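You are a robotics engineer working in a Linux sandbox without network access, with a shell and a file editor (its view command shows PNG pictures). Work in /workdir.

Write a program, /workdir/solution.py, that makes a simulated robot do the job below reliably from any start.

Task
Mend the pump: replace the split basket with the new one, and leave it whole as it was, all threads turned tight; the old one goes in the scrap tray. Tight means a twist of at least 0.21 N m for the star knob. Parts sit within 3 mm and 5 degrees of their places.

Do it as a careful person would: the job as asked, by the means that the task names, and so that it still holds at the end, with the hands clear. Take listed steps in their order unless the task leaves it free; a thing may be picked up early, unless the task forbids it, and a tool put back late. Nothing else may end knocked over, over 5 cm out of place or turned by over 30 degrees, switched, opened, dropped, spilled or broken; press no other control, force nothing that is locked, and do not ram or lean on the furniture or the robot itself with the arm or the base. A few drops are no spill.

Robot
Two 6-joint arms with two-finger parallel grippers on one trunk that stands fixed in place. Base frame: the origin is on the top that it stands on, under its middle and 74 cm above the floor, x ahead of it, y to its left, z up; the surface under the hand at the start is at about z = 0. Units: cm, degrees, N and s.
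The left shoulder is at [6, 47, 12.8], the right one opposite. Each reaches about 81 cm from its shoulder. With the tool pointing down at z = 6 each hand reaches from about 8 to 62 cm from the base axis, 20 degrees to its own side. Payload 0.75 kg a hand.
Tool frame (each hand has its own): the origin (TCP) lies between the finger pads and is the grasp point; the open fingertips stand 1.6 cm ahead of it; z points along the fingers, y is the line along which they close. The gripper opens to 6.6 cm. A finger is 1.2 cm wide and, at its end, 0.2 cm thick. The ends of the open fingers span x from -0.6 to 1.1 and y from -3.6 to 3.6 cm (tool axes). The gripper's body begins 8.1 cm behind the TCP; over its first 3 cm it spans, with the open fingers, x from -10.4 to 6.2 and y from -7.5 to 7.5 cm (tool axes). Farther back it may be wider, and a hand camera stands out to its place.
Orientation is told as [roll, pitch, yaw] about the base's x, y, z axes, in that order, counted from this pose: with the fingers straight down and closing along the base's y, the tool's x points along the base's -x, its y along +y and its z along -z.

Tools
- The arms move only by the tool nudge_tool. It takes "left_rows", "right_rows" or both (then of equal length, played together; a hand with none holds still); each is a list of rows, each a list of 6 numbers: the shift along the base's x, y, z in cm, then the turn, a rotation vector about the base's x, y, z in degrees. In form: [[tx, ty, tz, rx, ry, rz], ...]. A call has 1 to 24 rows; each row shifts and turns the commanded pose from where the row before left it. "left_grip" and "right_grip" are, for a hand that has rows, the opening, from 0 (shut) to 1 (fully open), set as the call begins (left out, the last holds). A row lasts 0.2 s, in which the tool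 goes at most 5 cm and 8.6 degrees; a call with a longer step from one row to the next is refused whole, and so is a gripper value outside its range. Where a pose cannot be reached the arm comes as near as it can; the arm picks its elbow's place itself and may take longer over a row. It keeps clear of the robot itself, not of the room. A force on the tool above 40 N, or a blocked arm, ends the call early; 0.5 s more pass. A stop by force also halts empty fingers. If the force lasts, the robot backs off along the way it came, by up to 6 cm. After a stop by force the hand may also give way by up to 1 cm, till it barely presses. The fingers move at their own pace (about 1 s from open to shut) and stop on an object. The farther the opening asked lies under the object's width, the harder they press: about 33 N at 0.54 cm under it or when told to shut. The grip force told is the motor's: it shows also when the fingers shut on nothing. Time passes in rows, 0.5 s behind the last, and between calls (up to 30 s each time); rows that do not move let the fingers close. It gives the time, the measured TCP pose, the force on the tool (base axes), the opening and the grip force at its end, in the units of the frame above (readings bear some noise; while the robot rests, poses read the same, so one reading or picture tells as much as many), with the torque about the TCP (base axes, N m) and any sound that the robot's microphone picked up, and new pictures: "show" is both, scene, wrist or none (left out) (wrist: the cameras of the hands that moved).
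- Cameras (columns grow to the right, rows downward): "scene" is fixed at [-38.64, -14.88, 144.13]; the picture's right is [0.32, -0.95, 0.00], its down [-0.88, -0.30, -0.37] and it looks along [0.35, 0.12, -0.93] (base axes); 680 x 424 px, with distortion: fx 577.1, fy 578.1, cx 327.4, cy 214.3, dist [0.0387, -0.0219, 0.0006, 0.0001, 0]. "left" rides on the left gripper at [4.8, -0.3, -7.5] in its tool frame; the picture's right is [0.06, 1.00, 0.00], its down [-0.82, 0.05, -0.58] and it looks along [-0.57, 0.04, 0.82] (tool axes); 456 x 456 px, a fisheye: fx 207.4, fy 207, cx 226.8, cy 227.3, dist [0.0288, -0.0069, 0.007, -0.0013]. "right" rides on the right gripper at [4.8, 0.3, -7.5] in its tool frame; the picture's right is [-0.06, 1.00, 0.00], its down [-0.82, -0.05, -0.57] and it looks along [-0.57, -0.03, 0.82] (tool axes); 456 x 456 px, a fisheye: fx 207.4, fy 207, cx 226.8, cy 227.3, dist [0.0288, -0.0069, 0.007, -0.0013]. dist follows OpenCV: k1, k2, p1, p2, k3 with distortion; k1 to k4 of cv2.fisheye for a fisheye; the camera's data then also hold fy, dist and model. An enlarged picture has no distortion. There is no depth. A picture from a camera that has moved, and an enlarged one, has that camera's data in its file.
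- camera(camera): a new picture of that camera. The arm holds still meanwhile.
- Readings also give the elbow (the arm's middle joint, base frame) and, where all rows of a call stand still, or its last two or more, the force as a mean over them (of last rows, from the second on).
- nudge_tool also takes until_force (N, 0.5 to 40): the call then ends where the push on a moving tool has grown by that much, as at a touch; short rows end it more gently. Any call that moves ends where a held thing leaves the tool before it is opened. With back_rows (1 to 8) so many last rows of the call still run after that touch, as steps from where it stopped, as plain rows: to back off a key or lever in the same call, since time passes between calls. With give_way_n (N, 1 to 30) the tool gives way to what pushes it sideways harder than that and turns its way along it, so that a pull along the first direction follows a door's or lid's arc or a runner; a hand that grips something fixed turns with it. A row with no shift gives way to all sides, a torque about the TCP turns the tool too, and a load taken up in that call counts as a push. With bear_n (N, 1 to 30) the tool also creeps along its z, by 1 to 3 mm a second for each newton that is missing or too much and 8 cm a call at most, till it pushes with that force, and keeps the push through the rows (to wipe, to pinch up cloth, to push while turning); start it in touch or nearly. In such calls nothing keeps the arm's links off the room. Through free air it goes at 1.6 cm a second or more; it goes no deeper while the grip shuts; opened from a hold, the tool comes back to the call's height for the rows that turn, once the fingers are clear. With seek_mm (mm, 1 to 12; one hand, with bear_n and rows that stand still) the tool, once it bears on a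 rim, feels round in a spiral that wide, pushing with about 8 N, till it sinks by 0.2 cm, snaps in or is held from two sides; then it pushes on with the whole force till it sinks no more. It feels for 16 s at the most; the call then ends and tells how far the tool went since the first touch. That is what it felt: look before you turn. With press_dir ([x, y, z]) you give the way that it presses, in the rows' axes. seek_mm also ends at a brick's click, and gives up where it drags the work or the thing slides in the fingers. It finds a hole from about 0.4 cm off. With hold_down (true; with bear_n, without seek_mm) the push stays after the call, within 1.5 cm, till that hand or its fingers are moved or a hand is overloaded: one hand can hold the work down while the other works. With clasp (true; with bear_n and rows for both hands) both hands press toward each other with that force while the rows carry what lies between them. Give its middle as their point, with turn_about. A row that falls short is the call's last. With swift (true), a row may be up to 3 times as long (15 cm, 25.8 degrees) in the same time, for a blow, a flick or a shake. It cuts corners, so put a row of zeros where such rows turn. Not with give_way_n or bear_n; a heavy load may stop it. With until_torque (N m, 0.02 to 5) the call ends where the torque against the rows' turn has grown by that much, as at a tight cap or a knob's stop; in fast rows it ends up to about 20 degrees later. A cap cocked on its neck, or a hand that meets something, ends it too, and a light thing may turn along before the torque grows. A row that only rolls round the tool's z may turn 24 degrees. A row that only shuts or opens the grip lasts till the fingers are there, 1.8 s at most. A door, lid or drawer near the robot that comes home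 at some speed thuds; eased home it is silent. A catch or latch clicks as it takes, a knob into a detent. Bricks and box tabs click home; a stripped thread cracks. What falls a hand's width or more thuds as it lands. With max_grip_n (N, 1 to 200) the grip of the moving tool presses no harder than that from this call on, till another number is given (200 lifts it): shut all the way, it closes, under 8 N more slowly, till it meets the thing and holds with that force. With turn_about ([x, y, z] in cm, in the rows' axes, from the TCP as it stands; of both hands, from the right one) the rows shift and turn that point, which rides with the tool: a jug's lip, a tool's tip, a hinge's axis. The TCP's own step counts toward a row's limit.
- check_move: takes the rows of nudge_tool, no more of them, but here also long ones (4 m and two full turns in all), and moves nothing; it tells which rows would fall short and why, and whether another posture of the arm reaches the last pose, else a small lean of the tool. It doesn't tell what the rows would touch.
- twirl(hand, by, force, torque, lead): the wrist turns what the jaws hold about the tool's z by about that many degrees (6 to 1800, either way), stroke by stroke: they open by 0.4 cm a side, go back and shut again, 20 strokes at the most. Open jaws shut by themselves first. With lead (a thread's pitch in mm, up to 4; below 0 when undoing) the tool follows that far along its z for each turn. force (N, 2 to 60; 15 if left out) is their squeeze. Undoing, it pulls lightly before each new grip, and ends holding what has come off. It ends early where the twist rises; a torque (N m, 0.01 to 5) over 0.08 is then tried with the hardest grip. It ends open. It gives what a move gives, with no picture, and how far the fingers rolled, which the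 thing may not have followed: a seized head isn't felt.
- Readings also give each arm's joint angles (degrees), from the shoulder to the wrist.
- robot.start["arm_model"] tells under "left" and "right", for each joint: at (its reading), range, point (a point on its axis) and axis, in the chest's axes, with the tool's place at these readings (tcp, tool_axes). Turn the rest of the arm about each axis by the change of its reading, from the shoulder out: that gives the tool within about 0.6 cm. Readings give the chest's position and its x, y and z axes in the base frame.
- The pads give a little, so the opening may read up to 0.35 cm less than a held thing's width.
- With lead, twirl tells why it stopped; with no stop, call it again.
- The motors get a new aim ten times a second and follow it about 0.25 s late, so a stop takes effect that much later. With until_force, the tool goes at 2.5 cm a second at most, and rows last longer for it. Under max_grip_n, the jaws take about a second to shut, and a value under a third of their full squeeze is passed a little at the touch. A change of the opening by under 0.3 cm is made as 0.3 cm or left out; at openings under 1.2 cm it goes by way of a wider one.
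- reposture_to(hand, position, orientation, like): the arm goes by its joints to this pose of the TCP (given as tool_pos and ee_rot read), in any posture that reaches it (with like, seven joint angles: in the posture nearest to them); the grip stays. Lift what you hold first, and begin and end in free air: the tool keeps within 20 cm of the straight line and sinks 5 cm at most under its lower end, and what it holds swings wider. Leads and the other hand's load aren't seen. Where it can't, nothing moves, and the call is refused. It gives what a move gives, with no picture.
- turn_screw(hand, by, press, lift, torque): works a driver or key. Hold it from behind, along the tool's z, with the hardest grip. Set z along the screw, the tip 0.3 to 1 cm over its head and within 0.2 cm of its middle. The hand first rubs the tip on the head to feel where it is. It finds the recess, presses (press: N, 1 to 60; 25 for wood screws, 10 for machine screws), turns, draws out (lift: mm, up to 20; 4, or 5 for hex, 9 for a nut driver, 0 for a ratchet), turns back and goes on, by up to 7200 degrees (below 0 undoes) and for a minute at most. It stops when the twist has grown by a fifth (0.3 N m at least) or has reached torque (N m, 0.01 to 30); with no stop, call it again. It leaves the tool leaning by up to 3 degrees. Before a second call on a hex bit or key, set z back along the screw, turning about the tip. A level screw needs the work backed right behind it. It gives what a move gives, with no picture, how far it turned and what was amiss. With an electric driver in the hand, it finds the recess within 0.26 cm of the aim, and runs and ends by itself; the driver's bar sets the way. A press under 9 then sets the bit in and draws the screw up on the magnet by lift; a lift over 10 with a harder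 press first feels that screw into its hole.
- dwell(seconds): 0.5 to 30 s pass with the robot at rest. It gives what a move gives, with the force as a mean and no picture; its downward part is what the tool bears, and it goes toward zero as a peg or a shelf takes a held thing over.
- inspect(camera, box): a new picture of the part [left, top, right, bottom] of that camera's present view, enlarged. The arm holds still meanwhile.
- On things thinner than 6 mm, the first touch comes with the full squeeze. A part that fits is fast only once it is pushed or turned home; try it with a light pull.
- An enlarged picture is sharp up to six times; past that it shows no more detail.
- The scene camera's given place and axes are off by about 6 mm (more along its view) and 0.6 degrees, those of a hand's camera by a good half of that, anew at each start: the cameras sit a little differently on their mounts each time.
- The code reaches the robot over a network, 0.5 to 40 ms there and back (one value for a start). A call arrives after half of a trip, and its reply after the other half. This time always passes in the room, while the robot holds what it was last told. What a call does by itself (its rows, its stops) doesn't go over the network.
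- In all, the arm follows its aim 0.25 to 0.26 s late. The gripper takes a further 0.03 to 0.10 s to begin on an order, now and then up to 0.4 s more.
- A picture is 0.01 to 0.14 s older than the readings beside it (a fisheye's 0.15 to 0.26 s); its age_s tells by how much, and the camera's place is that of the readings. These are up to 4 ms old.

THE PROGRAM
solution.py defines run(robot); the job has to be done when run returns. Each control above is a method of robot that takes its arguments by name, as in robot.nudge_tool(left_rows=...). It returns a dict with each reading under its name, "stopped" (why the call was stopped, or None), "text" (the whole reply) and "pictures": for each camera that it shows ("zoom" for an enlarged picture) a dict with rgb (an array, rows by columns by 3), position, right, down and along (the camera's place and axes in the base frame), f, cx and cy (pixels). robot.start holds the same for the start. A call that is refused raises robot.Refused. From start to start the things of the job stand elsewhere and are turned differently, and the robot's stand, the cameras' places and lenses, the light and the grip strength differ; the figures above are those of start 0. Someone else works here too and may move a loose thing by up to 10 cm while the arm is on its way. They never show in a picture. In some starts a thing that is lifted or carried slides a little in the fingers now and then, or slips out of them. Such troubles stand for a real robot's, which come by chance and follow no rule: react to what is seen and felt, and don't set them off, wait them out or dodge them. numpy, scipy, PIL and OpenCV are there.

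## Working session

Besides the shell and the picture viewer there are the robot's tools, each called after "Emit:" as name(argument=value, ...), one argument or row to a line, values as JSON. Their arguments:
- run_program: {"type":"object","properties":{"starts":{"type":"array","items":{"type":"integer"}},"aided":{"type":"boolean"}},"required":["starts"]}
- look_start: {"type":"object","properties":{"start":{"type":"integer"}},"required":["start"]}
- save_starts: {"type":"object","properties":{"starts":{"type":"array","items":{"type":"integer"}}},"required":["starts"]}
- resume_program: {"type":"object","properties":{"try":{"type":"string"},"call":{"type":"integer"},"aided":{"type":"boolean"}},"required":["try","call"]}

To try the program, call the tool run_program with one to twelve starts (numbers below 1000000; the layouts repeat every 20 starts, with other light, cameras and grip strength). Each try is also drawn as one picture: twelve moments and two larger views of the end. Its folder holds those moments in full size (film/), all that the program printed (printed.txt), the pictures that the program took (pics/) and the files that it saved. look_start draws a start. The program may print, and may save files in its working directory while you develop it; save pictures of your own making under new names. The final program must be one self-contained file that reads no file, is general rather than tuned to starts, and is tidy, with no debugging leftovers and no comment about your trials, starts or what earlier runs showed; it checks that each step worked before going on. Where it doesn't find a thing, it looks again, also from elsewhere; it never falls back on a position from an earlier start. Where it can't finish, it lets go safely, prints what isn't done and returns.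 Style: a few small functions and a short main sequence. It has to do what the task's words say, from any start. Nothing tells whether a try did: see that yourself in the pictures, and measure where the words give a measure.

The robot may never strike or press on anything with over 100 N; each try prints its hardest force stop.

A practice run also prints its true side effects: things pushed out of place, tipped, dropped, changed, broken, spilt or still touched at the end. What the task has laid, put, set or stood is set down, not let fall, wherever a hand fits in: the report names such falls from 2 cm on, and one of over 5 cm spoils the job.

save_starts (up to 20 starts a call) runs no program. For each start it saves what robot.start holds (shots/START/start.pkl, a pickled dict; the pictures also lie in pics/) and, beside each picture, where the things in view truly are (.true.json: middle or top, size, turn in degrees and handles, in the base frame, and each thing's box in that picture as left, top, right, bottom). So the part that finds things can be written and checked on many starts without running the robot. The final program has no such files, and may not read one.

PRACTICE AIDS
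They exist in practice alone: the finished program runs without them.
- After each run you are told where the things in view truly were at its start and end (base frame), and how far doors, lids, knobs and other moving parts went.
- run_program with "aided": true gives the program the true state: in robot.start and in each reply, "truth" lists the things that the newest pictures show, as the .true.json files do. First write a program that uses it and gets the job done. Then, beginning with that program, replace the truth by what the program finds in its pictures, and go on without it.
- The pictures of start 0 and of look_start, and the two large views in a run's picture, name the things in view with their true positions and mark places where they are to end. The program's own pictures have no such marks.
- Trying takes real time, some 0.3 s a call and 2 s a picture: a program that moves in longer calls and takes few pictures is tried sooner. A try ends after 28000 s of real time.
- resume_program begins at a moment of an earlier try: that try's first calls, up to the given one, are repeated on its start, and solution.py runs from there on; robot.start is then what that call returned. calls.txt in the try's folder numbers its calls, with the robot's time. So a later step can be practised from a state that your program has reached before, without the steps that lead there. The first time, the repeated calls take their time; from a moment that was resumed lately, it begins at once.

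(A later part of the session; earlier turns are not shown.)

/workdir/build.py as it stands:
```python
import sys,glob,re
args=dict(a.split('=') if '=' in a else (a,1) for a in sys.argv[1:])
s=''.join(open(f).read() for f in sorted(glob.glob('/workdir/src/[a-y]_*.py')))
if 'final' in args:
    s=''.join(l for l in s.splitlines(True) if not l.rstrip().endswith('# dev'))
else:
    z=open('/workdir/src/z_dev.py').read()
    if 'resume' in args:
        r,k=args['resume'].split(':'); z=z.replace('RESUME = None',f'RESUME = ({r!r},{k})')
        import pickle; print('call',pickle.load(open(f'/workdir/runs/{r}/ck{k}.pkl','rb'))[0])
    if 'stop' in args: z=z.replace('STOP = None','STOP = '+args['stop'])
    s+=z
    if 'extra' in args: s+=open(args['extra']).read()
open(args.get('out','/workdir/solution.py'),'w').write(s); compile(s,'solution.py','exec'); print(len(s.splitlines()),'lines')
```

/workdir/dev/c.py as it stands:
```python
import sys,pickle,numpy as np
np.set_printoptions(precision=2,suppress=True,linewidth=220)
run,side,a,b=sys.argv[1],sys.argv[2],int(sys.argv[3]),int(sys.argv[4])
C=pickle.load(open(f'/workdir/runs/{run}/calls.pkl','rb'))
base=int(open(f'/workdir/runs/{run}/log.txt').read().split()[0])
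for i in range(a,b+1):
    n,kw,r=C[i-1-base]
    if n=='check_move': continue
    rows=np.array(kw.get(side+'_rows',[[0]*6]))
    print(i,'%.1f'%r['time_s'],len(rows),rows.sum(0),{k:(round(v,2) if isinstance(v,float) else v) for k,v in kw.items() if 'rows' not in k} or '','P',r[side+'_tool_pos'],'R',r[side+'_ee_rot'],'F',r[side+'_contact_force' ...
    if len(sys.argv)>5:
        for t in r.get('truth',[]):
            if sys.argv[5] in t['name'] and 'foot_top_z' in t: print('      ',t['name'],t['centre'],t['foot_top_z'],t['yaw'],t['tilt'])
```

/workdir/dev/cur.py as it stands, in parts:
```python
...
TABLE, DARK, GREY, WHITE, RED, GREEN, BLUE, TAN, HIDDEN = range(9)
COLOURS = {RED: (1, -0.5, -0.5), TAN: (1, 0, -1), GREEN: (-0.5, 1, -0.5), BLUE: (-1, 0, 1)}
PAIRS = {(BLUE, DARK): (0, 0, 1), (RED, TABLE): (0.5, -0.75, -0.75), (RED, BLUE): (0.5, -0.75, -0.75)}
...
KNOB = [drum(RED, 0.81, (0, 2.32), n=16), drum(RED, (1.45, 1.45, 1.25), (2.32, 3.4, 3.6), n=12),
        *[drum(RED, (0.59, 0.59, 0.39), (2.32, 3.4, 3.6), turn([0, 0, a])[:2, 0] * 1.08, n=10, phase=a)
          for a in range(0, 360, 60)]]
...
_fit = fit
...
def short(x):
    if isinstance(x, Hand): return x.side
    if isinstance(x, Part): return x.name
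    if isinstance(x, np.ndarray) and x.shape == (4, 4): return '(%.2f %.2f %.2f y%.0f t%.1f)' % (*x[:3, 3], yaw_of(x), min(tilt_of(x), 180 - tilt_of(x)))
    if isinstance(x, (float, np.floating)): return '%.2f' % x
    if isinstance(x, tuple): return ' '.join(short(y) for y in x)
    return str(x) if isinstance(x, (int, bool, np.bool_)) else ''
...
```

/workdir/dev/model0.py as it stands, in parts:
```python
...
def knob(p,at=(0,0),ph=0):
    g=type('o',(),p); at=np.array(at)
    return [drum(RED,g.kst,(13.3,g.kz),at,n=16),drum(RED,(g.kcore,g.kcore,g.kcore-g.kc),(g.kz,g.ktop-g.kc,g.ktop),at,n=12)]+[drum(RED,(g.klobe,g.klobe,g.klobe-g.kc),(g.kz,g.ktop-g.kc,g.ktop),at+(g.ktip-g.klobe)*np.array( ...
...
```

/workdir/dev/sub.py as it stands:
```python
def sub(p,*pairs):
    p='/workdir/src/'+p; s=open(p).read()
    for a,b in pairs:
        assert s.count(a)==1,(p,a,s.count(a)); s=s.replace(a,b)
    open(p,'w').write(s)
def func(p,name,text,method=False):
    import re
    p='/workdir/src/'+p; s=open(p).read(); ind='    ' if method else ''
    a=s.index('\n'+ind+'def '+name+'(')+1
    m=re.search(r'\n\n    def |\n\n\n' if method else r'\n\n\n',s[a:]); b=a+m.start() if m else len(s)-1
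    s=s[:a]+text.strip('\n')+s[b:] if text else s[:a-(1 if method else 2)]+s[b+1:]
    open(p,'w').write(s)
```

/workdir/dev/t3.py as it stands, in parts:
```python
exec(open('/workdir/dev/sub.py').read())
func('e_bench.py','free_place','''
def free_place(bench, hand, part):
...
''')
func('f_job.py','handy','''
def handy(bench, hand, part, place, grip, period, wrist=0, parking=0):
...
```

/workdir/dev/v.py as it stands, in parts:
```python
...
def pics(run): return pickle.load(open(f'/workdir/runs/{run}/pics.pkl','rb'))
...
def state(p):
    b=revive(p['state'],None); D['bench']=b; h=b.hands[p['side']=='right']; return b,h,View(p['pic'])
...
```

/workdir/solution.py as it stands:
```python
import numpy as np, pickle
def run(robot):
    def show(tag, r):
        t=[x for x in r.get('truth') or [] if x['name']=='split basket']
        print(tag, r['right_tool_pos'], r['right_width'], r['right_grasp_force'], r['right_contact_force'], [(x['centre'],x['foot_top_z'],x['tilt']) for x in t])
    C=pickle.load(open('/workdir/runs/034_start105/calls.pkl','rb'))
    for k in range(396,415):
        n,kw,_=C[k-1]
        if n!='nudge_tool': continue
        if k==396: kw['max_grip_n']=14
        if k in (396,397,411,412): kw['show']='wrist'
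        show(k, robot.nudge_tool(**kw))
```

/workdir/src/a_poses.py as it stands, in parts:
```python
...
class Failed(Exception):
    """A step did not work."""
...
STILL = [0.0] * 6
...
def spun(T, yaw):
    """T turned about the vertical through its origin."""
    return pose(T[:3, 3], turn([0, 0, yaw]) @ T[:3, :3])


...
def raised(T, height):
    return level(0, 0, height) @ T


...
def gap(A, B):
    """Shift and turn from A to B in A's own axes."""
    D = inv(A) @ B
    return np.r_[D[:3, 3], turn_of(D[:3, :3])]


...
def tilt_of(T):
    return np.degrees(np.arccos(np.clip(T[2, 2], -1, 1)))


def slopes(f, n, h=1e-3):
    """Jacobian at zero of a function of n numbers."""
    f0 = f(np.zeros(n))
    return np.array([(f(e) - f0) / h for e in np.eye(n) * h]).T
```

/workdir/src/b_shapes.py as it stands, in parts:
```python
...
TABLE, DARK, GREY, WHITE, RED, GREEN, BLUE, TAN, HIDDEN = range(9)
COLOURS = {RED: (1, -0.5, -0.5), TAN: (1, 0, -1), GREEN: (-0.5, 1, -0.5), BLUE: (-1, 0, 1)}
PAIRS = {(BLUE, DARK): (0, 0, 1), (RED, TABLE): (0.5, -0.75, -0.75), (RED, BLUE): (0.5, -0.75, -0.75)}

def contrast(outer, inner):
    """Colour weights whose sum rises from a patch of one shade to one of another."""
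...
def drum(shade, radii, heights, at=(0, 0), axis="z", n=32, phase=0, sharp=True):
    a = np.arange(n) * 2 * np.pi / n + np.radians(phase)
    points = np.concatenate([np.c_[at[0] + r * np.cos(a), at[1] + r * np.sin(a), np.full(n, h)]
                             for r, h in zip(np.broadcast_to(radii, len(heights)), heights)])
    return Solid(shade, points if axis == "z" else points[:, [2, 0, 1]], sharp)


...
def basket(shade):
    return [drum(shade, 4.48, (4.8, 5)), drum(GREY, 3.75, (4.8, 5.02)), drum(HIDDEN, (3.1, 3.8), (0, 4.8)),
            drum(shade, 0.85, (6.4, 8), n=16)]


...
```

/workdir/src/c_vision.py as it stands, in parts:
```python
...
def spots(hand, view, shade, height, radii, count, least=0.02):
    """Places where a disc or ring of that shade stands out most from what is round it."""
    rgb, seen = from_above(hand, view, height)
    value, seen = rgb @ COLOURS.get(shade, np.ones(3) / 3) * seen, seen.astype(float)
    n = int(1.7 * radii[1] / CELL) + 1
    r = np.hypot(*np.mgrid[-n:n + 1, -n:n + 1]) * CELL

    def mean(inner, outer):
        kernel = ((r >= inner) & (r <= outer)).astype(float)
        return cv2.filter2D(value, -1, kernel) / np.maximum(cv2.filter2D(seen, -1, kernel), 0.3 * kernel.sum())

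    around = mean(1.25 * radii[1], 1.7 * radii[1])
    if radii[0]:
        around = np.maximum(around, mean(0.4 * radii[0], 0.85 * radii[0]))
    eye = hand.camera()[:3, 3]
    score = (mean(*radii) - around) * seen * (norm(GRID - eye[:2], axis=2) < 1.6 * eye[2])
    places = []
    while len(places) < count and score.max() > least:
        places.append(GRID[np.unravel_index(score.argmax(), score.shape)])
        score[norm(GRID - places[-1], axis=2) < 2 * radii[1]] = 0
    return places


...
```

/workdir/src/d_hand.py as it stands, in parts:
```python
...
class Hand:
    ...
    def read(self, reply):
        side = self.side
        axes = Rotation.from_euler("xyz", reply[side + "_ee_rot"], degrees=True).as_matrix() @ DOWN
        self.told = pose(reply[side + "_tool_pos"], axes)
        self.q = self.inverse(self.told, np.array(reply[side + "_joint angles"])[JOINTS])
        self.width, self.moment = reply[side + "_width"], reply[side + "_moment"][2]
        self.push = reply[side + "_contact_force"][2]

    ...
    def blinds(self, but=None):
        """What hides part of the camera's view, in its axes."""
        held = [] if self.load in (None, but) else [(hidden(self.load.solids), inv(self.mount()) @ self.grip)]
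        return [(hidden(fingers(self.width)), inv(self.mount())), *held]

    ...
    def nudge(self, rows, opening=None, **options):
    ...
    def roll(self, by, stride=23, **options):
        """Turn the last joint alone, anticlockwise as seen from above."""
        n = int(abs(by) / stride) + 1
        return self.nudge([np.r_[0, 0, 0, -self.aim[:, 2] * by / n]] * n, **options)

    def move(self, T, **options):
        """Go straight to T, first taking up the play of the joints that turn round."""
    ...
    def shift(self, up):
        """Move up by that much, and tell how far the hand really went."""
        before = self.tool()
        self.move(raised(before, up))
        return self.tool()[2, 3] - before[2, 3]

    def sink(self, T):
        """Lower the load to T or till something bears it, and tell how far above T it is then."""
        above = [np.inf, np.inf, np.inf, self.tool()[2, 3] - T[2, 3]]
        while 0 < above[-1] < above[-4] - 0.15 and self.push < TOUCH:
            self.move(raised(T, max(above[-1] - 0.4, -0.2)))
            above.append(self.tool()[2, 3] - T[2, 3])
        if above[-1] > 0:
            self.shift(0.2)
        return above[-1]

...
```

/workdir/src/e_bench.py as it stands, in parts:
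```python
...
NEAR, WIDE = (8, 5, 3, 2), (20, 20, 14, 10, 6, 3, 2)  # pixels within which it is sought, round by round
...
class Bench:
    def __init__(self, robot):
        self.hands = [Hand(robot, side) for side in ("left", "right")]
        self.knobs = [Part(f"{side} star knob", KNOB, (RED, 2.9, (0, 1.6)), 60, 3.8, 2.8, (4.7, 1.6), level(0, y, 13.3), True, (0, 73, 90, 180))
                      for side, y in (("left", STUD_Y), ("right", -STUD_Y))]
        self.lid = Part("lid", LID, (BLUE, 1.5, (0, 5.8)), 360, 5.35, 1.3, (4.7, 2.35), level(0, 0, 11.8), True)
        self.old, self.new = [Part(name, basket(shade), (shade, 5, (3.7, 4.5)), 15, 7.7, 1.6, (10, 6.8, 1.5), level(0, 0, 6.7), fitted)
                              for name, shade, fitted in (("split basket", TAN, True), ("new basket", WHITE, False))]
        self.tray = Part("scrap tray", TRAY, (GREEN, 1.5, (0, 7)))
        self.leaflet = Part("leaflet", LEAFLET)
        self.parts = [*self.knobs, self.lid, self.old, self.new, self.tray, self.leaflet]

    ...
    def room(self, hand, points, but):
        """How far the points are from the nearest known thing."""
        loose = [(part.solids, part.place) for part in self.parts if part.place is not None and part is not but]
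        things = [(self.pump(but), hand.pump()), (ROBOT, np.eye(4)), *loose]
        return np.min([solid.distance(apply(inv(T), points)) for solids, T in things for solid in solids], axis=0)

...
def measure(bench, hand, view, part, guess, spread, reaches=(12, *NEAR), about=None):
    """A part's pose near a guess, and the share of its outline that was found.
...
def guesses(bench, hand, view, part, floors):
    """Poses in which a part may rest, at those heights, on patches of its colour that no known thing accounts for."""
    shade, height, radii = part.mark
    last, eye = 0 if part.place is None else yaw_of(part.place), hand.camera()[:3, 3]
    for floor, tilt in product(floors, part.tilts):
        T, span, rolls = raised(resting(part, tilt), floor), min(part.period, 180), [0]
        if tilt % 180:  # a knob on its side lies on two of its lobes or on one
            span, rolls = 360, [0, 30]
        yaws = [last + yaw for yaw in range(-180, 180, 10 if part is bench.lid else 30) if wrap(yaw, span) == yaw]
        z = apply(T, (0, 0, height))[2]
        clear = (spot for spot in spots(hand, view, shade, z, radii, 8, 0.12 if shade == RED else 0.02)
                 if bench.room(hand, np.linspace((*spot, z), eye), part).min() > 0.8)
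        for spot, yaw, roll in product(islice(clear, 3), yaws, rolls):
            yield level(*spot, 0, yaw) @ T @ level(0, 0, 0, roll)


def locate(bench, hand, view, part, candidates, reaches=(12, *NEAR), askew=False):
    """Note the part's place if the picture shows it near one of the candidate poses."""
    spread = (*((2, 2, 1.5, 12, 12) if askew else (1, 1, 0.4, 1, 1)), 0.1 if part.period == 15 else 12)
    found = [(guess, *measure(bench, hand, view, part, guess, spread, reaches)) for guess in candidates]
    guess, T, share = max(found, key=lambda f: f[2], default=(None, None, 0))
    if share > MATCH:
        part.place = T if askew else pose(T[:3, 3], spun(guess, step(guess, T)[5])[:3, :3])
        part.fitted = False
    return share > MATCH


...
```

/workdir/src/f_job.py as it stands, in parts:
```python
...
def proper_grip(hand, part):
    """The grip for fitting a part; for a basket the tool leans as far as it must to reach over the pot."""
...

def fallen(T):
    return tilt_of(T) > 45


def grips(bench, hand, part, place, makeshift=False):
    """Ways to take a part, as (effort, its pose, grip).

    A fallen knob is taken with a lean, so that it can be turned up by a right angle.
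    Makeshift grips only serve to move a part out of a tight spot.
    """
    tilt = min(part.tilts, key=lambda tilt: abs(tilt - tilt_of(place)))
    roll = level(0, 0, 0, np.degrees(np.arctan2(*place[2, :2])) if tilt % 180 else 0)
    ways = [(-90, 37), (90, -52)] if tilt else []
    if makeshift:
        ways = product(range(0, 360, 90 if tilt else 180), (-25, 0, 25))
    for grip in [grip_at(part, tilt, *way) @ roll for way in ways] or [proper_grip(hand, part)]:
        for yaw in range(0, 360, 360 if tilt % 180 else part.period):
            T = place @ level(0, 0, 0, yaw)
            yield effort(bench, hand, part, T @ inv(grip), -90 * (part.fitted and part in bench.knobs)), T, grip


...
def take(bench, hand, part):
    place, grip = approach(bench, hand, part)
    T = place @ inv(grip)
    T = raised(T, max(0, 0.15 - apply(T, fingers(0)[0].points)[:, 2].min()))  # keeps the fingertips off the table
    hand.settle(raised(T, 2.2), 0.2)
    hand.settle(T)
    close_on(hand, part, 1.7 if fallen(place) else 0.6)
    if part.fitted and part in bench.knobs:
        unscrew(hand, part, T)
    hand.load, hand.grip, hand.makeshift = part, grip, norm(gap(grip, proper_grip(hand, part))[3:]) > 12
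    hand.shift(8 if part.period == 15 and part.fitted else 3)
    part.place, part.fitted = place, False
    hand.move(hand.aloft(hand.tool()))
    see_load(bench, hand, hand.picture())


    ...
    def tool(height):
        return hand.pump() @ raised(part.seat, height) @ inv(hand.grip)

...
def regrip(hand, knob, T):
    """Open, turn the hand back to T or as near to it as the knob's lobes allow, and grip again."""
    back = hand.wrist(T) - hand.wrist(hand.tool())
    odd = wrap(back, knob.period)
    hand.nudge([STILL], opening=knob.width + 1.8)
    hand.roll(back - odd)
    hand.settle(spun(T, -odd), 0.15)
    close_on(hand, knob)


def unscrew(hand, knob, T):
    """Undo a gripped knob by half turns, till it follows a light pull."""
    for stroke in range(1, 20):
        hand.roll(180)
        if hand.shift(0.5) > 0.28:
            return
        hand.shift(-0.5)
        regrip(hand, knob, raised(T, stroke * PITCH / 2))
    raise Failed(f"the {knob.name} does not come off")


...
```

```bash
cd /workdir; cat > /tmp/e.py <<'E'
exec(open('dev/sub.py').read())
sub('f_job.py',
("""    hand.nudge([STILL], opening=knob.width + 1.8)
    hand.roll(back - odd)
""","""    hand.nudge([STILL], opening=knob.width + 1.8)
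    hand.move(raised(spun(T, -back), 0.8))  # clear of the lid
    if hand.roll(back - odd, until_torque=0.6)["stopped"]:
        raise Failed(f"the fingers caught on something beside the {knob.name}")
"""),
("""        hand.shift(-0.5)
""",""),
("""def fallen(T):
    return tilt_of(T) > 45


""","""def on_stud(part, T):
    return part.solids is KNOB and T[2, 3] > 12 and not fallen(T)


"""),
("-90 * (part.fitted and part in bench.knobs)","-90 * on_stud(part, T)"),
("""    if part.fitted and part in bench.knobs:
        unscrew(hand, part, T)
    hand.load, hand.grip, hand.makeshift = part, grip, norm(gap(grip, proper_grip(hand, part))[3:]) > 12
    hand.shift(8 if part.period == 15 and part.fitted else 3)
""","""    if on_stud(part, place):
        unscrew(hand, part, T)
    hand.shift(8 if part.period == 15 and part.fitted else 3)
    hand.load, hand.grip, hand.makeshift = part, grip, norm(gap(grip, proper_grip(hand, part))[3:]) > 12
"""))
sub('a_poses.py',("""def slopes(""","""def fallen(T):
    return tilt_of(T) > 45


def slopes("""))
sub('d_hand.py',("while 0 < above[-1] < above[-4] - 0.15","while 0.1 < above[-1] < above[-4] - 0.15"),("if above[-1] > 0:","if above[-1] > 0.1:"))
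sub('c_vision.py',("""    value, seen = rgb @ COLOURS.get(shade, np.ones(3) / 3) * seen, seen.astype(float)
""","""    value = rgb[..., :2].min(2) - rgb[..., 2] if shade == TAN else rgb @ COLOURS.get(shade, np.ones(3) / 3)
    value, seen = value * seen, seen.astype(float)
"""))
sub('e_bench.py',("""        clear = (spot for spot in spots(hand, view, shade, z, radii, 8, 0.12 if shade == RED else 0.02)
                 if bench.room(hand, np.linspace((*spot, z), eye), part).min() > 0.8)
""","""        clear = (spot for spot in spots(hand, view, shade, z, radii, 8, 0.12 if shade == RED else 0.02)
                 if bench.room(hand, np.linspace((*spot, z), eye), part).min() > 0.8
                 and (floor < 2 or bench.room(hand, (*spot, floor - 1.5), part) < 1.5))
"""),
("""    spread = (*((2, 2, 1.5, 12, 12) if askew else (1, 1, 0.4, 1, 1)), 0.1 if part.period == 15 else 12)
    found = [(guess, *measure(bench, hand, view, part, guess, spread, reaches)) for guess in candidates]
""","""    found = []
    for guess in candidates:
        spread = (2, 2, 1.5, 12, 12) if askew else (1, 1, 0.05 if fallen(guess) else 0.4, 1, 1)
        found.append((guess, *measure(bench, hand, view, part, guess, (*spread, 0.1 if part.period == 15 else 12), reaches)))
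"""))
E
python3 /tmp/e.py; cat > /tmp/t.py <<'E'
exec(open('dev/v.py').read().split("if __name__")[0])
import re
cases=[]
for r in sorted(glob.glob('runs/034_*'))+sorted(glob.glob('runs/027_*')):
    L=open(r+'/log.txt').read()
    ns=[int(x) for x in re.findall(r'measure \w+ split basket -> .*? pic(\d+)',L)][:3]+[int(x) for x in re.findall(r'locate split basket pic(\d+)',L)][:1]
    P=pics(r[5:])
    for n in ns:
        f=[f for f in P[n]['fits'] if f['n']==4]
        if f: cases.append((r[-3:],n,P[n],f[0]))
def var(k):
    s=[drum(TAN, 4.48, (4.8, 5)), drum(DARK if k&1 else GREY, 3.75, (4.8, 5.02)), drum(HIDDEN, (3.1, 3.8), (0, 4.8)), drum(HIDDEN if k&2 else TAN, 0.85, (6.4, 8), n=16)]
    return s
PAIRS[TAN,DARK]=(1/3,1/3,1/3)
CONTRAST = np.array([[contrast(a, b) for b in range(9)] for a in range(9)])
rows={}
for r,n,p,f in cases:
    try: b,h,v=state(p)
    except Exception as e: continue
    out=[]
    for k in range(4):
        T,_,s=_fit(v,var(k),f['guess'],(.4,.4,.4,2,2,2),h.blinds(but=b.old),(12,*NEAR),0.2)
        if k==0: T0=T
        out.append('%.2f(%.2f)'%(s,norm(gap(T0,T)[:3])))
    rows.setdefault(r,[]).append(' '.join(out))
for r in rows: print(r,' | '.join(rows[r]))
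E
python3 /tmp/t.py
```

```text
100 0.83(0.00) 0.91(0.02) 0.80(0.01) 0.94(0.02) | 0.78(0.00) 0.82(0.01) 0.86(0.01) 0.92(0.02) | 0.86(0.00) 0.87(0.02) 0.98(0.01) 0.97(0.01) | 0.87(0.00) 0.95(0.02) 0.90(0.01) 0.99(0.03)
101 0.84(0.00) 0.90(0.01) 0.81(0.02) 0.89(0.01) | 0.80(0.00) 0.82(0.03) 0.88(0.02) 0.95(0.03) | 0.83(0.00) 0.86(0.02) 0.94(0.01) 0.99(0.02) | 0.88(0.00) 0.93(0.01) 0.89(0.04) 0.97(0.07)
102 0.50(0.00) 0.66(0.03) 0.53(0.04) 0.67(0.03) | 0.84(0.00) 0.85(0.01) 0.88(0.01) 0.93(0.02) | 0.84(0.00) 0.84(0.03) 0.92(0.01) 0.96(0.05) | 0.72(0.00) 0.88(0.02) 0.82(0.01) 0.99(0.03)
103 0.71(0.00) 0.79(0.03) 0.74(0.06) 0.84(0.08) | 0.87(0.00) 0.86(0.00) 0.90(0.02) 0.91(0.03) | 0.84(0.00) 0.84(0.01) 0.85(0.02) 0.87(0.03) | 0.85(0.00) 0.98(0.03) 0.85(0.03) 1.00(0.07)
104 0.71(0.00) 0.82(0.01) 0.73(0.06) 0.85(0.08) | 0.76(0.00) 0.75(0.01) 0.80(0.01) 0.81(0.01) | 0.65(0.00) 0.78(0.05) 0.64(0.04) 0.88(0.06) | 0.63(0.00) 0.92(0.07) 0.66(0.02) 0.99(0.06)
105 0.85(0.00) 0.91(0.01) 0.84(0.03) 0.96(0.04) | 0.87(0.00) 0.83(0.04) 0.91(0.04) 0.91(0.05) | 0.84(0.00) 0.84(0.04) 0.94(0.02) 0.93(0.02) | 0.05(0.00) 0.07(0.42) 0.06(0.20) 0.11(0.22)
106 0.84(0.00) 0.92(0.00) 0.83(0.02) 0.94(0.03) | 0.80(0.00) 0.83(0.02) 0.85(0.01) 0.93(0.02) | 0.86(0.00) 0.91(0.02) 0.92(0.03) 0.97(0.05) | 0.91(0.00) 0.97(0.01) 0.89(0.02) 0.97(0.04)
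107 0.72(0.00) 0.80(0.02) 0.72(0.04) 0.85(0.05) | 0.88(0.00) 0.86(0.01) 0.92(0.02) 0.89(0.02) | 0.94(0.00) 0.91(0.01) 0.97(0.01) 0.96(0.02) | 0.86(0.00) 0.95(0.02) 0.88(0.04) 0.99(0.05)
108 0.88(0.00) 0.91(0.02) 0.87(0.01) 0.95(0.04) | 0.85(0.00) 0.79(0.04) 0.87(0.04) 0.90(0.05) | 0.85(0.00) 0.84(0.00) 0.96(0.01) 0.94(0.01) | 0.90(0.00) 0.94(0.02) 0.91(0.03) 0.97(0.05)
109 0.66(0.00) 0.77(0.01) 0.71(0.04) 0.86(0.07) | 0.83(0.00) 0.84(0.02) 0.87(0.02) 0.89(0.02) | 0.86(0.00) 0.87(0.01) 0.89(0.01) 0.93(0.02) | 0.80(0.00) 0.90(0.02) 0.84(0.02) 0.96(0.04)
110 0.70(0.00) 0.77(0.00) 0.79(0.00) 0.88(0.02) | 0.84(0.00) 0.79(0.01) 0.82(0.03) 0.79(0.04) | 0.89(0.00) 0.86(0.01) 0.89(0.02) 0.88(0.03) | 0.88(0.00) 0.93(0.01) 0.90(0.01) 0.97(0.04)
111 0.73(0.00) 0.79(0.02) 0.76(0.02) 0.85(0.04) | 0.82(0.00) 0.84(0.02) 0.89(0.01) 0.87(0.03) | 0.88(0.00) 0.93(0.02) 0.95(0.01) 0.99(0.02) | 0.86(0.00) 0.93(0.01) 0.86(0.03) 0.98(0.03)
t20 0.79(0.00) 0.85(0.03) 0.77(0.00) 0.90(0.02) | 0.77(0.00) 0.83(0.02) 0.82(0.02) 0.91(0.03) | 0.80(0.00) 0.85(0.03) 0.89(0.01) 0.95(0.03) | 0.88(0.00) 0.99(0.01) 0.87(0.02) 0.98(0.04)
t21 0.71(0.00) 0.75(0.05) 0.69(0.04) 0.79(0.04) | 0.79(0.00) 0.82(0.03) 0.84(0.02) 0.91(0.04) | 0.82(0.00) 0.89(0.04) 0.94(0.01) 0.97(0.02) | 0.87(0.00) 0.92(0.02) 0.86(0.03) 0.97(0.04)
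t22 0.73(0.00) 0.79(0.04) 0.75(0.08) 0.86(0.09) | 0.88(0.00) 0.83(0.01) 0.90(0.01) 0.90(0.01) | 0.87(0.00) 0.83(0.00) 0.87(0.03) 0.86(0.03) | 0.86(0.00) 0.96(0.02) 0.87(0.04) 0.99(0.06)
t23 0.71(0.00) 0.75(0.01) 0.76(0.05) 0.87(0.05) | 0.79(0.00) 0.80(0.01) 0.76(0.04) 0.85(0.04) | 0.81(0.00) 0.80(0.03) 0.80(0.02) 0.83(0.03) | 0.87(0.00) 0.95(0.02) 0.85(0.05) 0.98(0.07)
t24 0.71(0.00) 0.80(0.01) 0.76(0.04) 0.88(0.08) | 0.86(0.00) 0.84(0.01) 0.87(0.01) 0.90(0.02) | 0.88(0.00) 0.89(0.02) 0.90(0.02) 0.90(0.04) | 0.84(0.00) 0.94(0.01) 0.86(0.03) 0.95(0.04)
t25 0.86(0.00) 0.95(0.02) 0.83(0.00) 0.94(0.02) | 0.82(0.00) 0.85(0.02) 0.87(0.02) 0.92(0.03) | 0.84(0.00) 0.90(0.04) 0.95(0.01) 0.97(0.02) | 0.88(0.00) 0.98(0.03) 0.91(0.03) 1.00(0.05)
t26 0.79(0.00) 0.83(0.01) 0.76(0.01) 0.82(0.02) | 0.81(0.00) 0.84(0.01) 0.84(0.01) 0.89(0.02) | 0.86(0.00) 0.85(0.01) 0.93(0.00) 0.91(0.01) | 0.81(0.00) 0.90(0.03) 0.82(0.04) 0.97(0.06)
t27 0.77(0.00) 0.81(0.01) 0.77(0.03) 0.87(0.04) | 0.92(0.00) 0.92(0.01) 0.93(0.01) 0.92(0.02) | 0.86(0.00) 0.88(0.02) 0.90(0.02) 0.94(0.02) | 0.88(0.00) 0.97(0.01) 0.87(0.02) 0.98(0.04)
t28 0.84(0.00) 0.91(0.01) 0.79(0.02) 0.94(0.02) | 0.81(0.00) 0.81(0.04) 0.88(0.02) 0.92(0.03) | 0.80(0.00) 0.81(0.02) 0.89(0.01) 0.93(0.02) | 0.86(0.00) 0.95(0.03) 0.87(0.04) 0.98(0.07)
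t29 0.65(0.00) 0.75(0.03) 0.66(0.01) 0.81(0.05) | 0.86(0.00) 0.88(0.01) 0.92(0.01) 0.96(0.02) | 0.85(0.00) 0.89(0.02) 0.91(0.02) 0.89(0.03) | 0.87(0.00) 0.91(0.02) 0.93(0.01) 0.99(0.03)
t30 0.66(0.00) 0.78(0.04) 0.72(0.00) 0.87(0.03) | 0.82(0.00) 0.79(0.01) 0.86(0.01) 0.82(0.02) | 0.87(0.00) 0.83(0.01) 0.89(0.02) 0.88(0.02) | 0.83(0.00) 0.93(0.01) 0.89(0.01) 0.98(0.03)
t31 0.78(0.00) 0.86(0.01) 0.76(0.03) 0.86(0.04) | 0.79(0.00) 0.84(0.01) 0.89(0.00) 0.92(0.01) | 0.89(0.00) 0.83(0.01) 0.98(0.01) 0.93(0.02) | 0.90(0.00) 0.98(0.02) 0.90(0.06) 0.99(0.08)
```

```bash
cd /workdir; cat > /tmp/e.py <<'E'
exec(open('dev/sub.py').read())
sub('b_shapes.py',("drum(GREY, 3.75, (4.8, 5.02))","drum(DARK, 3.75, (4.8, 5.02))"),
("PAIRS = {(BLUE, DARK): (0, 0, 1), (RED, TABLE): (0.5, -0.75, -0.75), (RED, BLUE): (0.5, -0.75, -0.75)}",
"""PAIRS = {(BLUE, DARK): (0, 0, 1), (TAN, DARK): (0.33, 0.33, 0.33),
         (RED, TABLE): (0.5, -0.75, -0.75), (RED, BLUE): (0.5, -0.75, -0.75)}"""))
sub('e_bench.py',("(shade, 5, (3.7, 4.5))","(shade, 5, (inner, 4.5))"),
("""for name, shade, fitted in (("split basket", TAN, True), ("new basket", WHITE, False))]""","""for name, shade, inner, fitted in (("split basket", TAN, 0, True), ("new basket", WHITE, 3.7, False))]"""))
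E
python3 /tmp/e.py; cat > /tmp/t.py <<'E'
exec(open('dev/v.py').read().split("if __name__")[0])
for r,ns in (('034_start104',(36,37,38,39)),('034_start105',(40,42,44,45,46,60,61,62,63)),('034_start111',(54,55))):
    P=pics(r)
    for n in ns:
        b,h,v=state(P[n]); TEXT.clear(); b.old.place=None
        ok=locate(b,h,v,b.old,guesses(b,h,v,b.old,[0]))
        ok or locate(b,h,v,b.old,guesses(b,h,v,b.old,[1,13]),WIDE,True)
        print(r[-3:],n,short(h.tool()),'|'.join(t[12:] for t in TEXT))
E
python3 /tmp/t.py
```

```text
104 36 (39.33 -27.01 12.27 y30 t18.5) ocate split basket pic0 1 [0.9] (39.47 -26.99 0.51 y-0 t0.0) tilt 0
104 37 (20.09 -24.09 33.13 y-0 t0.4) ocate split basket pic1 3 [0.78 0.08 0.06] (39.55 -27.08 0.34 y0 t0.0) tilt 0
104 38 (24.35 -1.13 25.72 y75 t20.4) ocate split basket pic2 3 [0.26 0.11 0.1 ] False|ocate split basket pic2 4 [0.24 0.14 0.11 0.11] False
104 39 (19.98 -24.01 33.03 y0 t0.2) ocate split basket pic3 3 [0.78 0.09 0.09] (39.50 -27.07 0.38 y0 t0.0) tilt 0
105 40 (19.93 -24.07 33.22 y-0 t0.8) ocate split basket pic4 3 [0.3  0.22 0.09] False|ocate split basket pic4 3 [0.23 0.19 0.15] False
105 42 (19.93 -24.04 33.16 y-0 t0.3) ocate split basket pic5 3 [0.27 0.16 0.05] False|ocate split basket pic5 4 [0.3  0.22 0.19 0.13] False
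105 44 (20.13 -23.85 32.84 y-0 t0.5) ocate split basket pic6 3 [0.34 0.06 0.  ] False|ocate split basket pic6 4 [0.4  0.24 0.17 0.14] False
105 45 (6.05 -23.84 29.80 y-0 t0.3) ocate split basket pic7 3 [0.38 0.16 0.06] False|ocate split basket pic7 4 [0.52 0.2  0.14 0.11] False
105 46 (24.16 -12.03 28.15 y-0 t0.1) ocate split basket pic8 3 [0.39 0.1  0.  ] False|ocate split basket pic8 5 [0.77 0.34 0.21 0.17] (24.95 -7.41 11.68 y-0 t0.9) tilt 1
105 60 (20.01 -24.24 33.01 y-1 t0.3) ocate split basket pic9 3 [0.29 0.21 0.08] False|ocate split basket pic9 3 [0.32 0.18 0.16] False
105 61 (13.83 7.18 12.61 y60 t7.7) ocate split basket pic10 1 [0.16] False|ocate split basket pic10 2 [0.28 0.06] False
105 62 (20.14 -24.09 32.90 y-1 t0.5) ocate split basket pic11 3 [0.34 0.19 0.04] False|ocate split basket pic11 4 [0.4  0.15 0.13 0.12] False
105 63 (5.92 -23.85 29.72 y-0 t0.5) ocate split basket pic12 3 [0.37 0.1  0.08] False|ocate split basket pic12 4 [0.45 0.16 0.11 0.  ] False
111 54 (8.31 -11.75 9.89 y-61 t0.2) ocate split basket pic13 2 [0.23 0.  ] False|ocate split basket pic13 2 [0.88 0.  ] (23.87 -25.01 0.64 y-0 t1.6) tilt 2
111 55 (8.37 -11.67 24.61 y-61 t0.2) ocate split basket pic14 3 [0.91 0.24 0.  ] (24.30 -25.60 0.19 y-0 t0.0) tilt 0
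```

```bash
cd /workdir; cat > /tmp/e.py <<'E'
exec(open('dev/sub.py').read())
sub('c_vision.py',("""    value = rgb[..., :2].min(2) - rgb[..., 2] if shade == TAN else rgb @ COLOURS.get(shade, np.ones(3) / 3)
""","""    yellow = np.maximum(rgb[..., :2].min(2) - rgb[..., 2], 0)
    value = yellow if shade == TAN else rgb @ COLOURS.get(shade, np.ones(3) / 3)
"""))
E
python3 /tmp/e.py; python3 /tmp/t.py | cut -c1-200; python3 build.py stop=1; cp -r src src_bak_038
```

```text
104 36 (39.33 -27.01 12.27 y30 t18.5) ocate split basket pic0 1 [0.9] (39.47 -26.99 0.51 y-0 t0.0) tilt 0
104 37 (20.09 -24.09 33.13 y-0 t0.4) ocate split basket pic1 3 [0.78 0.11 0.06] (39.55 -27.08 0.34 y0 t0.0) tilt 0
104 38 (24.35 -1.13 25.72 y75 t20.4) ocate split basket pic2 1 [0.09] False|ocate split basket pic2 1 [0.11] False
104 39 (19.98 -24.01 33.03 y0 t0.2) ocate split basket pic3 3 [0.78 0.09 0.09] (39.50 -27.07 0.38 y0 t0.0) tilt 0
105 40 (19.93 -24.07 33.22 y-0 t0.8) ocate split basket pic4 3 [0.51 0.23 0.09] False|ocate split basket pic4 4 [0.19 0.15 0.1  0.09] False
105 42 (19.93 -24.04 33.16 y-0 t0.3) ocate split basket pic5 3 [0.27 0.16 0.09] False|ocate split basket pic5 4 [0.3  0.21 0.19 0.  ] False
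105 44 (20.13 -23.85 32.84 y-0 t0.5) ocate split basket pic6 3 [0.34 0.22 0.12] False|ocate split basket pic6 4 [0.4  0.24 0.17 0.  ] False
105 45 (6.05 -23.84 29.80 y-0 t0.3) ocate split basket pic7 3 [0.38 0.14 0.09] False|ocate split basket pic7 4 [0.52 0.32 0.11 0.  ] False
105 46 (24.16 -12.03 28.15 y-0 t0.1) ocate split basket pic8 3 [0.39 0.11 0.  ] False|ocate split basket pic8 3 [0.34 0.21 0.17] False
105 60 (20.01 -24.24 33.01 y-1 t0.3) ocate split basket pic9 3 [0.29 0.15 0.07] False|ocate split basket pic9 4 [0.32 0.21 0.18 0.  ] False
105 61 (13.83 7.18 12.61 y60 t7.7) ocate split basket pic10 0 [] False|ocate split basket pic10 0 [] False
105 62 (20.14 -24.09 32.90 y-1 t0.5) ocate split basket pic11 3 [0.32 0.19 0.05] False|ocate split basket pic11 4 [0.41 0.15 0.13 0.04] False
105 63 (5.92 -23.85 29.72 y-0 t0.5) ocate split basket pic12 3 [0.37 0.09 0.08] False|ocate split basket pic12 5 [0.44 0.33 0.21 0.16] False
111 54 (8.31 -11.75 9.89 y-61 t0.2) ocate split basket pic13 1 [0.23] False|ocate split basket pic13 1 [0.88] (23.87 -25.01 0.64 y-0 t1.6) tilt 2
111 55 (8.37 -11.67 24.61 y-61 t0.2) ocate split basket pic14 3 [0.91 0.1  0.  ] (24.30 -25.60 0.19 y-0 t0.0) tilt 0
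1259 lines
```

Emit:
run_program(
  starts=[103,105],
  aided=true,
)

```text
start 103: the program ran to its end; ended at 259 s after 202 calls; force stops 0; side effects: none; picture: runs/038_start103/film.png
truly, at the start (base frame, cm): new basket middle [27.9, 27.8, 4.0], turned 133.0 degrees; strainer lid middle [26.0, 4.0, 14.4], turned -90.0 degrees; star knob middle [26.0, 10.8, 15.1], turned -90.0 degrees; star knob middle [26.0, -2.8, 15.1], turned -90.0 degrees; poolpump scrap top [33.8, -20.9, 0.4], turned -72.0 degrees; pool pump middle [36.4, 4.0, 7.3], turned -90.0 degrees; pool pump leaflet middle [55.1, 38.1, 13.3], turned -93.0 degrees; scrap tray middle [33.8, -20.9, 1.4], turned -72.0 degrees
truly, at the end (base frame, cm): new basket middle [27.9, 27.8, 4.0], turned 133.0 degrees; strainer lid middle [26.0, 4.0, 14.4], turned -90.0 degrees; star knob middle [25.6, 43.6, 1.8], turned -150.0 degrees; star knob middle [26.0, -2.8, 15.1], turned -90.0 degrees; poolpump scrap top [33.8, -20.9, 0.4], turned -72.0 degrees; scrap tray middle [33.8, -20.9, 1.4], turned -72.0 degrees; pool pump leaflet middle [55.1, 38.1, 13.3], turned -93.0 degrees
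The pump is mended.
t 259 cpu 18 calls 202 pics 20

start 105: the program ran to its end; ended at 259 s after 210 calls; force stops 0; side effects: none; picture: runs/038_start105/film.png
truly, at the start (base frame, cm): new basket middle [9.5, 12.2, 4.0], turned -49.0 degrees; strainer lid middle [26.0, -6.0, 14.4], turned -90.0 degrees; star knob middle [26.0, 0.8, 15.1], turned -90.0 degrees; star knob middle [26.0, -12.8, 15.1], turned -90.0 degrees; poolpump scrap top [30.5, -37.9, 0.4], turned -74.0 degrees; scrap tray middle [30.5, -37.9, 1.4], turned -74.0 degrees; garden sliding door middle [51.7, 71.3, 39.4], slid to 125.0 (shut 0.0, open 125.0); pool pump middle [36.4, -6.0, 7.3], turned -90.0 degrees; pool pump leaflet middle [56.9, 27.7, 13.3], turned -92.0 degrees
truly, at the end (base frame, cm): new basket middle [9.5, 12.2, 4.0], turned -49.0 degrees; strainer lid middle [26.0, -6.2, 14.4], turned -90.0 degrees; star knob middle [20.2, 27.0, 1.8], turned 150.0 degrees; star knob middle [26.0, -13.0, 15.1], turned -89.0 degrees; poolpump scrap top [30.5, -37.9, 0.4], turned -74.0 degrees; scrap tray middle [30.5, -37.9, 1.4], turned -74.0 degrees; pool pump leaflet middle [56.9, 27.7, 13.3], turned -92.0 degrees; pool pump middle [36.4, -6.1, 7.3], turned -90.0 degrees; garden sliding door middle [51.7, 71.3, 39.4], slid to 125.0 (shut 0.0, open 125.0)
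truly, parts that move: garden sliding door slides from 0 (shut) to 1250 (open) mm: 1250 at the start, 1250 to 1250 on the way, 1250 at the end
The pump is mended.
t 259 cpu 16 calls 210 pics 20
```

```bash
cd /workdir; sed -n '/STEP 1/,$p' runs/038_start103/log.txt | cut -c1-150 | head -70; python3 dev/c.py 038_start103 left 78 104 | cut -c1-170
```

```text
  57  76.8 === STEP 1 take off the left star knob
  57  76.8 free_place left left star knob
  61  81.6   see_leaflet ->  (46.00 38.00 0.00 y-6 t0.0)
  64  85.3   see_leaflet ->  (46.00 38.00 0.00 y-9 t0.0)
  65  85.3   easiest -> (26.40 43.20 0.00 y-0 t0.0) (0.00 0.00 3.80 y-0 t0.0) tool (26.40 43.20 3.80 y-0 t0.0) q [ 11. -15. 147.  -2.  51.  11.]
  65  85.3 transfer left left star knob
  65  85.3   take left left star knob
  65  85.3     approach left left star knob
  66  85.3       easiest -> (26.18 10.19 13.30 y179 t0.0) (0.00 0.00 3.80 y-0 t0.0) tool (26.18 10.19 17.10 y179 t0.0) q [  61.   12.   86.   -2.   84
  70  95.1       see_pump -> True q0.91 pic16 tool (0.10 6.93 20.91 y180 t0.4)
  70  95.1       measure left left star knob -> (26.13 10.19 13.24 y180 t0.0) 0.87 pic16 d [ 0.04  0.   -0.06  0.03  0.01  0.71]
  71  96.3     settle ->  e [-0.04 -0.    0.06  0.01 -0.14 -0.15]
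  74  98.5     settle ->  e [-0.04  0.05 -0.14  0.21  0.05 -0.11]
  75  99.7     close_on ->  w 2.82 (-0.03 6.76 17.01 y-179 t0.3)
  75  99.7     unscrew left left star knob (26.17 10.20 17.10 y180 t0.0)
  76 101.9       roll ->  by 180 q6 61 M -0.14
  77 102.6       shift -> 0.00 
  80 107.2       roll ->  by -180 q6 -118 M 0.08
  83 109.4       settle ->  e [ 0.04 -0.1   0.03 -0.39  0.24  0.04]
  84 110.6       close_on ->  w 2.82 (0.04 6.79 17.18 y-179 t0.4)
  84 110.6          TRUE star knob [26.0, 10.8, 15.1] foot 13.3 yaw 90.0 tilt 0
  85 112.7       roll ->  by 180 q6 61 M -0.17
  86 113.4       shift -> -0.00 
  89 117.4       roll ->  by -180 q6 -118 M 0.12
  90 118.2       settle ->  e [ 0.13 -0.04  0.17 -0.19 -0.27 -0.27]
  91 119.1       close_on ->  w 2.82 (0.13 6.80 17.31 y-180 t0.3)
  91 119.1          TRUE star knob [26.0, 10.8, 15.2] foot 13.4 yaw -90.0 tilt 0
  92 121.2       roll ->  by 180 q6 60 M -0.13
  93 122.0       shift -> -0.00 
  96 126.8       roll ->  by -180 q6 -118 M 0.09
  97 127.6       settle ->  e [-0.03 -0.06 -0.07 -0.1   0.38 -0.67]
  98 128.7       close_on ->  w 2.82 (-0.05 6.77 17.13 y179 t0.3)
  98 128.7          TRUE star knob [26.0, 10.8, 15.2] foot 13.4 yaw 89.0 tilt 0
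  99 130.9       roll ->  by 180 q6 58 M -0.13
 100 131.6       shift -> -0.00 
 103 136.2       roll ->  by -180 q6 -120 M 0.12
 104 137.0       settle ->  e [ 0.    0.05 -0.01 -0.23 -0.07 -0.44]
 105 137.9       close_on ->  w 2.82 (-0.01 6.80 17.21 y178 t0.3)
 105 137.9          TRUE star knob [26.0, 10.8, 15.3] foot 13.5 yaw -92.0 tilt 0
 106 140.0       roll ->  by 180 q6 57 M -0.14
 107 140.8       shift -> 0.01 
 110 145.6       roll ->  by -180 q6 -121 M 0.09
 111 146.3       settle ->  e [-0.01  0.13 -0.01 -0.14  0.08 -0.32]
 112 147.5       close_on ->  w 2.82 (-0.03 6.79 17.25 y177 t0.4)
 112 147.5          TRUE star knob [26.0, 10.8, 15.3] foot 13.5 yaw 87.0 tilt 0
 113 149.6       roll ->  by 180 q6 56 M -0.12
 114 150.3       shift -> -0.00 
 117 155.0       roll ->  by -180 q6 -122 M 0.10
 118 155.7       settle ->  e [ 0.04  0.1   0.09  0.05  0.03 -0.23]
 119 156.8       close_on ->  w 2.82 (-0.04 6.79 17.40 y176 t0.3)
 119 156.8          TRUE star knob [26.0, 10.8, 15.4] foot 13.6 yaw -94.0 tilt 0
 120 158.9       roll ->  by 180 q6 55 M -0.13
 121 159.7       shift -> -0.00 
 124 164.4       roll ->  by -180 q6 -123 M 0.10
 128 167.3       settle ->  e [-0.1   0.05 -0.04  0.15  0.09 -0.16]
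 129 168.5       close_on ->  w 2.82 (0.02 6.79 17.43 y175 t0.2)
 129 168.5          TRUE star knob [26.0, 10.8, 15.4] foot 13.6 yaw 85.0 tilt 0
 130 170.6       roll ->  by 180 q6 55 M -0.15
 131 171.3       shift -> 0.00 
 134 176.0       roll ->  by -180 q6 -124 M 0.09
 135 176.7       settle ->  e [-0.01  0.07  0.04 -0.19 -0.21 -0.34]
 136 177.8       close_on ->  w 2.82 (-0.09 6.78 17.36 y174 t0.3)
 136 177.8          TRUE star knob [26.0, 10.8, 15.5] foot 13.7 yaw -95.0 tilt 0
 137 180.0       roll ->  by 180 q6 54 M -0.14
 138 180.7       shift -> -0.00 
 141 185.3       roll ->  by -180 q6 -125 M 0.10
 143 186.8       settle ->  e [ 0.03  0.07  0.08  0.11 -0.1  -0.24]
 144 187.9       close_on ->  w 2.82 (0.04 6.77 17.65 y173 t0.3)
 144 187.9          TRUE star knob [26.0, 10.8, 15.5] foot 13.7 yaw 83.0 tilt 0
 145 190.1       roll ->  by 180 q6 53 M -0.11
78 104.4 1 [0. 0. 0. 0. 0. 0.] {'left_grip': 0.7} P [26.35, 11.26, 16.87] R [2.8, -0.7, 0.0] F [-1.2, 1.8, -0.4] M [-0.09, -0.08, 0.0] w 4.62 
79 105.1 1 [ 0.04  0.    0.9  -0.31 -0.16  0.1 ]  P [26.43, 11.13, 17.91] R [2.7, -0.8, 0.0] F [-0.2, -0.6, -5.1] M [-0.11, 0.0, -0.05] w 4.62 
80 107.2 8 [   0.      0.      0.      6.32    1.71 -179.88] {'until_torque': 0.6} P [26.47, 11.2, 18.22] R [-2.4, 0.9, -178.9] F [-1.1, -0.5, -3.3] M [0.02, -0.05, 0.08]
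81 108.0 1 [-0.44  0.06 -2.28  1.42  0.82 -1.84]  P [26.25, 11.38, 16.79] R [-2.8, 0.9, 179.2] F [1.1, -2.5, 2.5] M [0.04, 0.05, 0.15] w 4.62 
82 108.7 1 [ 0.37 -0.25  0.5  -0.84 -0.16  1.57]  P [26.21, 11.19, 16.98] R [-2.4, 0.9, 179.6] F [-4.2, 7.1, -2.0] M [0.04, 0.02, -0.14] w 4.62 
83 109.4 1 [ 0.18  0.08 -0.01  0.09  0.05  0.46]  P [26.43, 11.17, 16.99] R [-2.1, 0.6, -179.9] F [-4.1, 7.3, -2.6] M [-0.03, -0.05, -0.11] w 4.62 
84 110.6 1 [0. 0. 0. 0. 0. 0.] {'left_grip': 0.0} P [26.43, 11.26, 17.0] R [-2.5, 0.5, -179.7] F [-5.5, 8.5, -1.6] M [-0.14, -0.18, -0.08] w 2.82 
85 112.7 8 [  0.     0.     0.    -4.03  -3.8  179.91]  P [26.3, 11.25, 17.01] R [2.6, -0.3, -0.4] F [-5.9, 8.4, -3.0] M [-0.35, -0.17, -0.17] w 2.82 
86 113.4 1 [-0.02  0.03  1.24 -0.92 -0.51  0.03]  P [26.3, 11.25, 17.01] R [2.7, -0.2, 0.1] F [-4.9, 7.1, -17.2] M [-0.3, -0.34, -0.15] w 2.82 
87 114.4 1 [0. 0. 0. 0. 0. 0.] {'left_grip': 0.7} P [26.48, 11.1, 17.53] R [2.3, -0.4, 0.3] F [-1.0, 1.2, -3.4] M [-0.12, 0.01, -0.06] w 4.62 
88 115.1 1 [-0.45  0.25 -0.03  0.78 -0.21 -0.72]  P [26.63, 11.37, 17.8] R [2.6, -1.1, 0.3] F [5.8, -7.9, 1.4] M [0.0, 0.02, -0.1] w 4.62 
89 117.4 8 [   0.      0.      0.      6.34    3.26 -179.86] {'until_torque': 0.6} P [26.53, 11.43, 17.85] R [-2.6, 1.2, -179.5] F [2.8, -4.5, 0.5] M [0.05, -0.02, 0.12] 
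90 118.2 1 [-0.14 -0.25 -1.58  0.67  0.95 -0.92]  P [26.52, 11.22, 17.19] R [-2.3, 1.1, 179.7] F [-0.4, -1.0, 3.4] M [0.12, -0.01, 0.13] w 4.62 
91 119.1 1 [0. 0. 0. 0. 0. 0.] {'left_grip': 0.0} P [26.52, 11.26, 17.13] R [-2.3, 1.1, 179.7] F [2.5, -2.8, 7.4] M [0.09, 0.07, 0.07] w 2.82 
92 121.2 8 [  0.     0.     0.    -3.41  -5.29 179.89]  P [26.21, 11.27, 17.18] R [2.4, -0.7, -1.3] F [-0.4, 3.6, 5.9] M [0.06, 0.24, -0.13] w 2.82 
93 122.0 1 [ 0.07 -0.12  1.49 -1.29 -0.71  0.03]  P [26.2, 11.26, 17.18] R [2.4, -0.7, -1.0] F [-3.2, 5.2, -13.1] M [-0.23, -0.22, -0.06] w 2.82 
94 123.9 1 [0. 0. 0. 0. 0. 0.] {'left_grip': 0.7} P [26.19, 11.29, 17.19] R [2.5, -0.7, -1.0] F [-2.1, 3.8, -1.8] M [-0.02, -0.08, 0.01] w 4.62 
95 124.7 1 [ 0.55  0.08 -0.03  0.93  0.26  0.63]  P [26.4, 11.15, 18.05] R [2.3, -0.9, -0.8] F [-4.1, 6.5, -2.0] M [-0.11, 0.0, -0.02] w 4.62 
96 126.8 8 [   0.      0.      0.      4.8     4.2  -179.89] {'until_torque': 0.6} P [26.62, 11.18, 18.11] R [-2.6, 1.0, -179.3] F [-4.7, 7.5, -2.4] M [-0.11, -0.04, 0.09
97 127.6 1 [-0.69  0.17 -0.73 -0.46  0.12 -1.98]  P [26.36, 11.21, 16.99] R [-2.4, 0.4, 178.5] F [4.9, -9.6, 1.6] M [0.1, 0.0, 0.11] w 4.62 
98 128.7 1 [0. 0. 0. 0. 0. 0.] {'left_grip': 0.0} P [26.34, 11.24, 16.94] R [-2.4, 0.5, 178.4] F [4.2, -5.2, 0.1] M [-0.07, 0.21, -0.01] w 2.82 
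99 130.9 8 [  0.     0.     0.    -4.53  -2.6  179.92]  P [26.38, 11.23, 16.99] R [2.4, -0.8, -3.0] F [4.2, -8.2, 1.1] M [0.1, -0.15, -0.13] w 2.82 
100 131.6 1 [ 0.11 -0.2   0.82 -0.47 -0.26  0.03]  P [26.37, 11.23, 16.99] R [2.4, -0.8, -2.4] F [-0.3, 3.7, -17.1] M [-0.29, -0.29, -0.14] w 2.82 
101 133.4 1 [0. 0. 0. 0. 0. 0.] {'left_grip': 0.7} P [26.37, 11.26, 17.0] R [2.5, -0.8, -2.4] F [-1.6, 3.0, -0.4] M [-0.06, -0.05, -0.01] w 4.62 
102 134.1 1 [0.3  0.16 0.92 0.03 0.05 0.55]  P [26.37, 11.28, 18.21] R [2.7, -0.7, -2.3] F [0.8, -0.4, -3.4] M [-0.02, -0.12, -0.1] w 4.62 
103 136.2 8 [   0.      0.      0.      5.19    1.26 -179.92] {'until_torque': 0.6} P [26.34, 11.18, 18.57] R [-2.3, 0.5, 179.0] F [-0.3, 1.8, -3.7] M [-0.01, -0.07, 0.12
104 137.0 1 [-0.27  0.1  -2.48  1.6   0.4  -1.81]  P [26.39, 11.32, 17.1] R [-2.3, 0.8, 177.2] F [0.5, -1.2, 2.5] M [0.05, 0.02, 0.12] w 4.62 
```

```bash
cd /workdir; python3 build.py
```

```text
1259 lines
```

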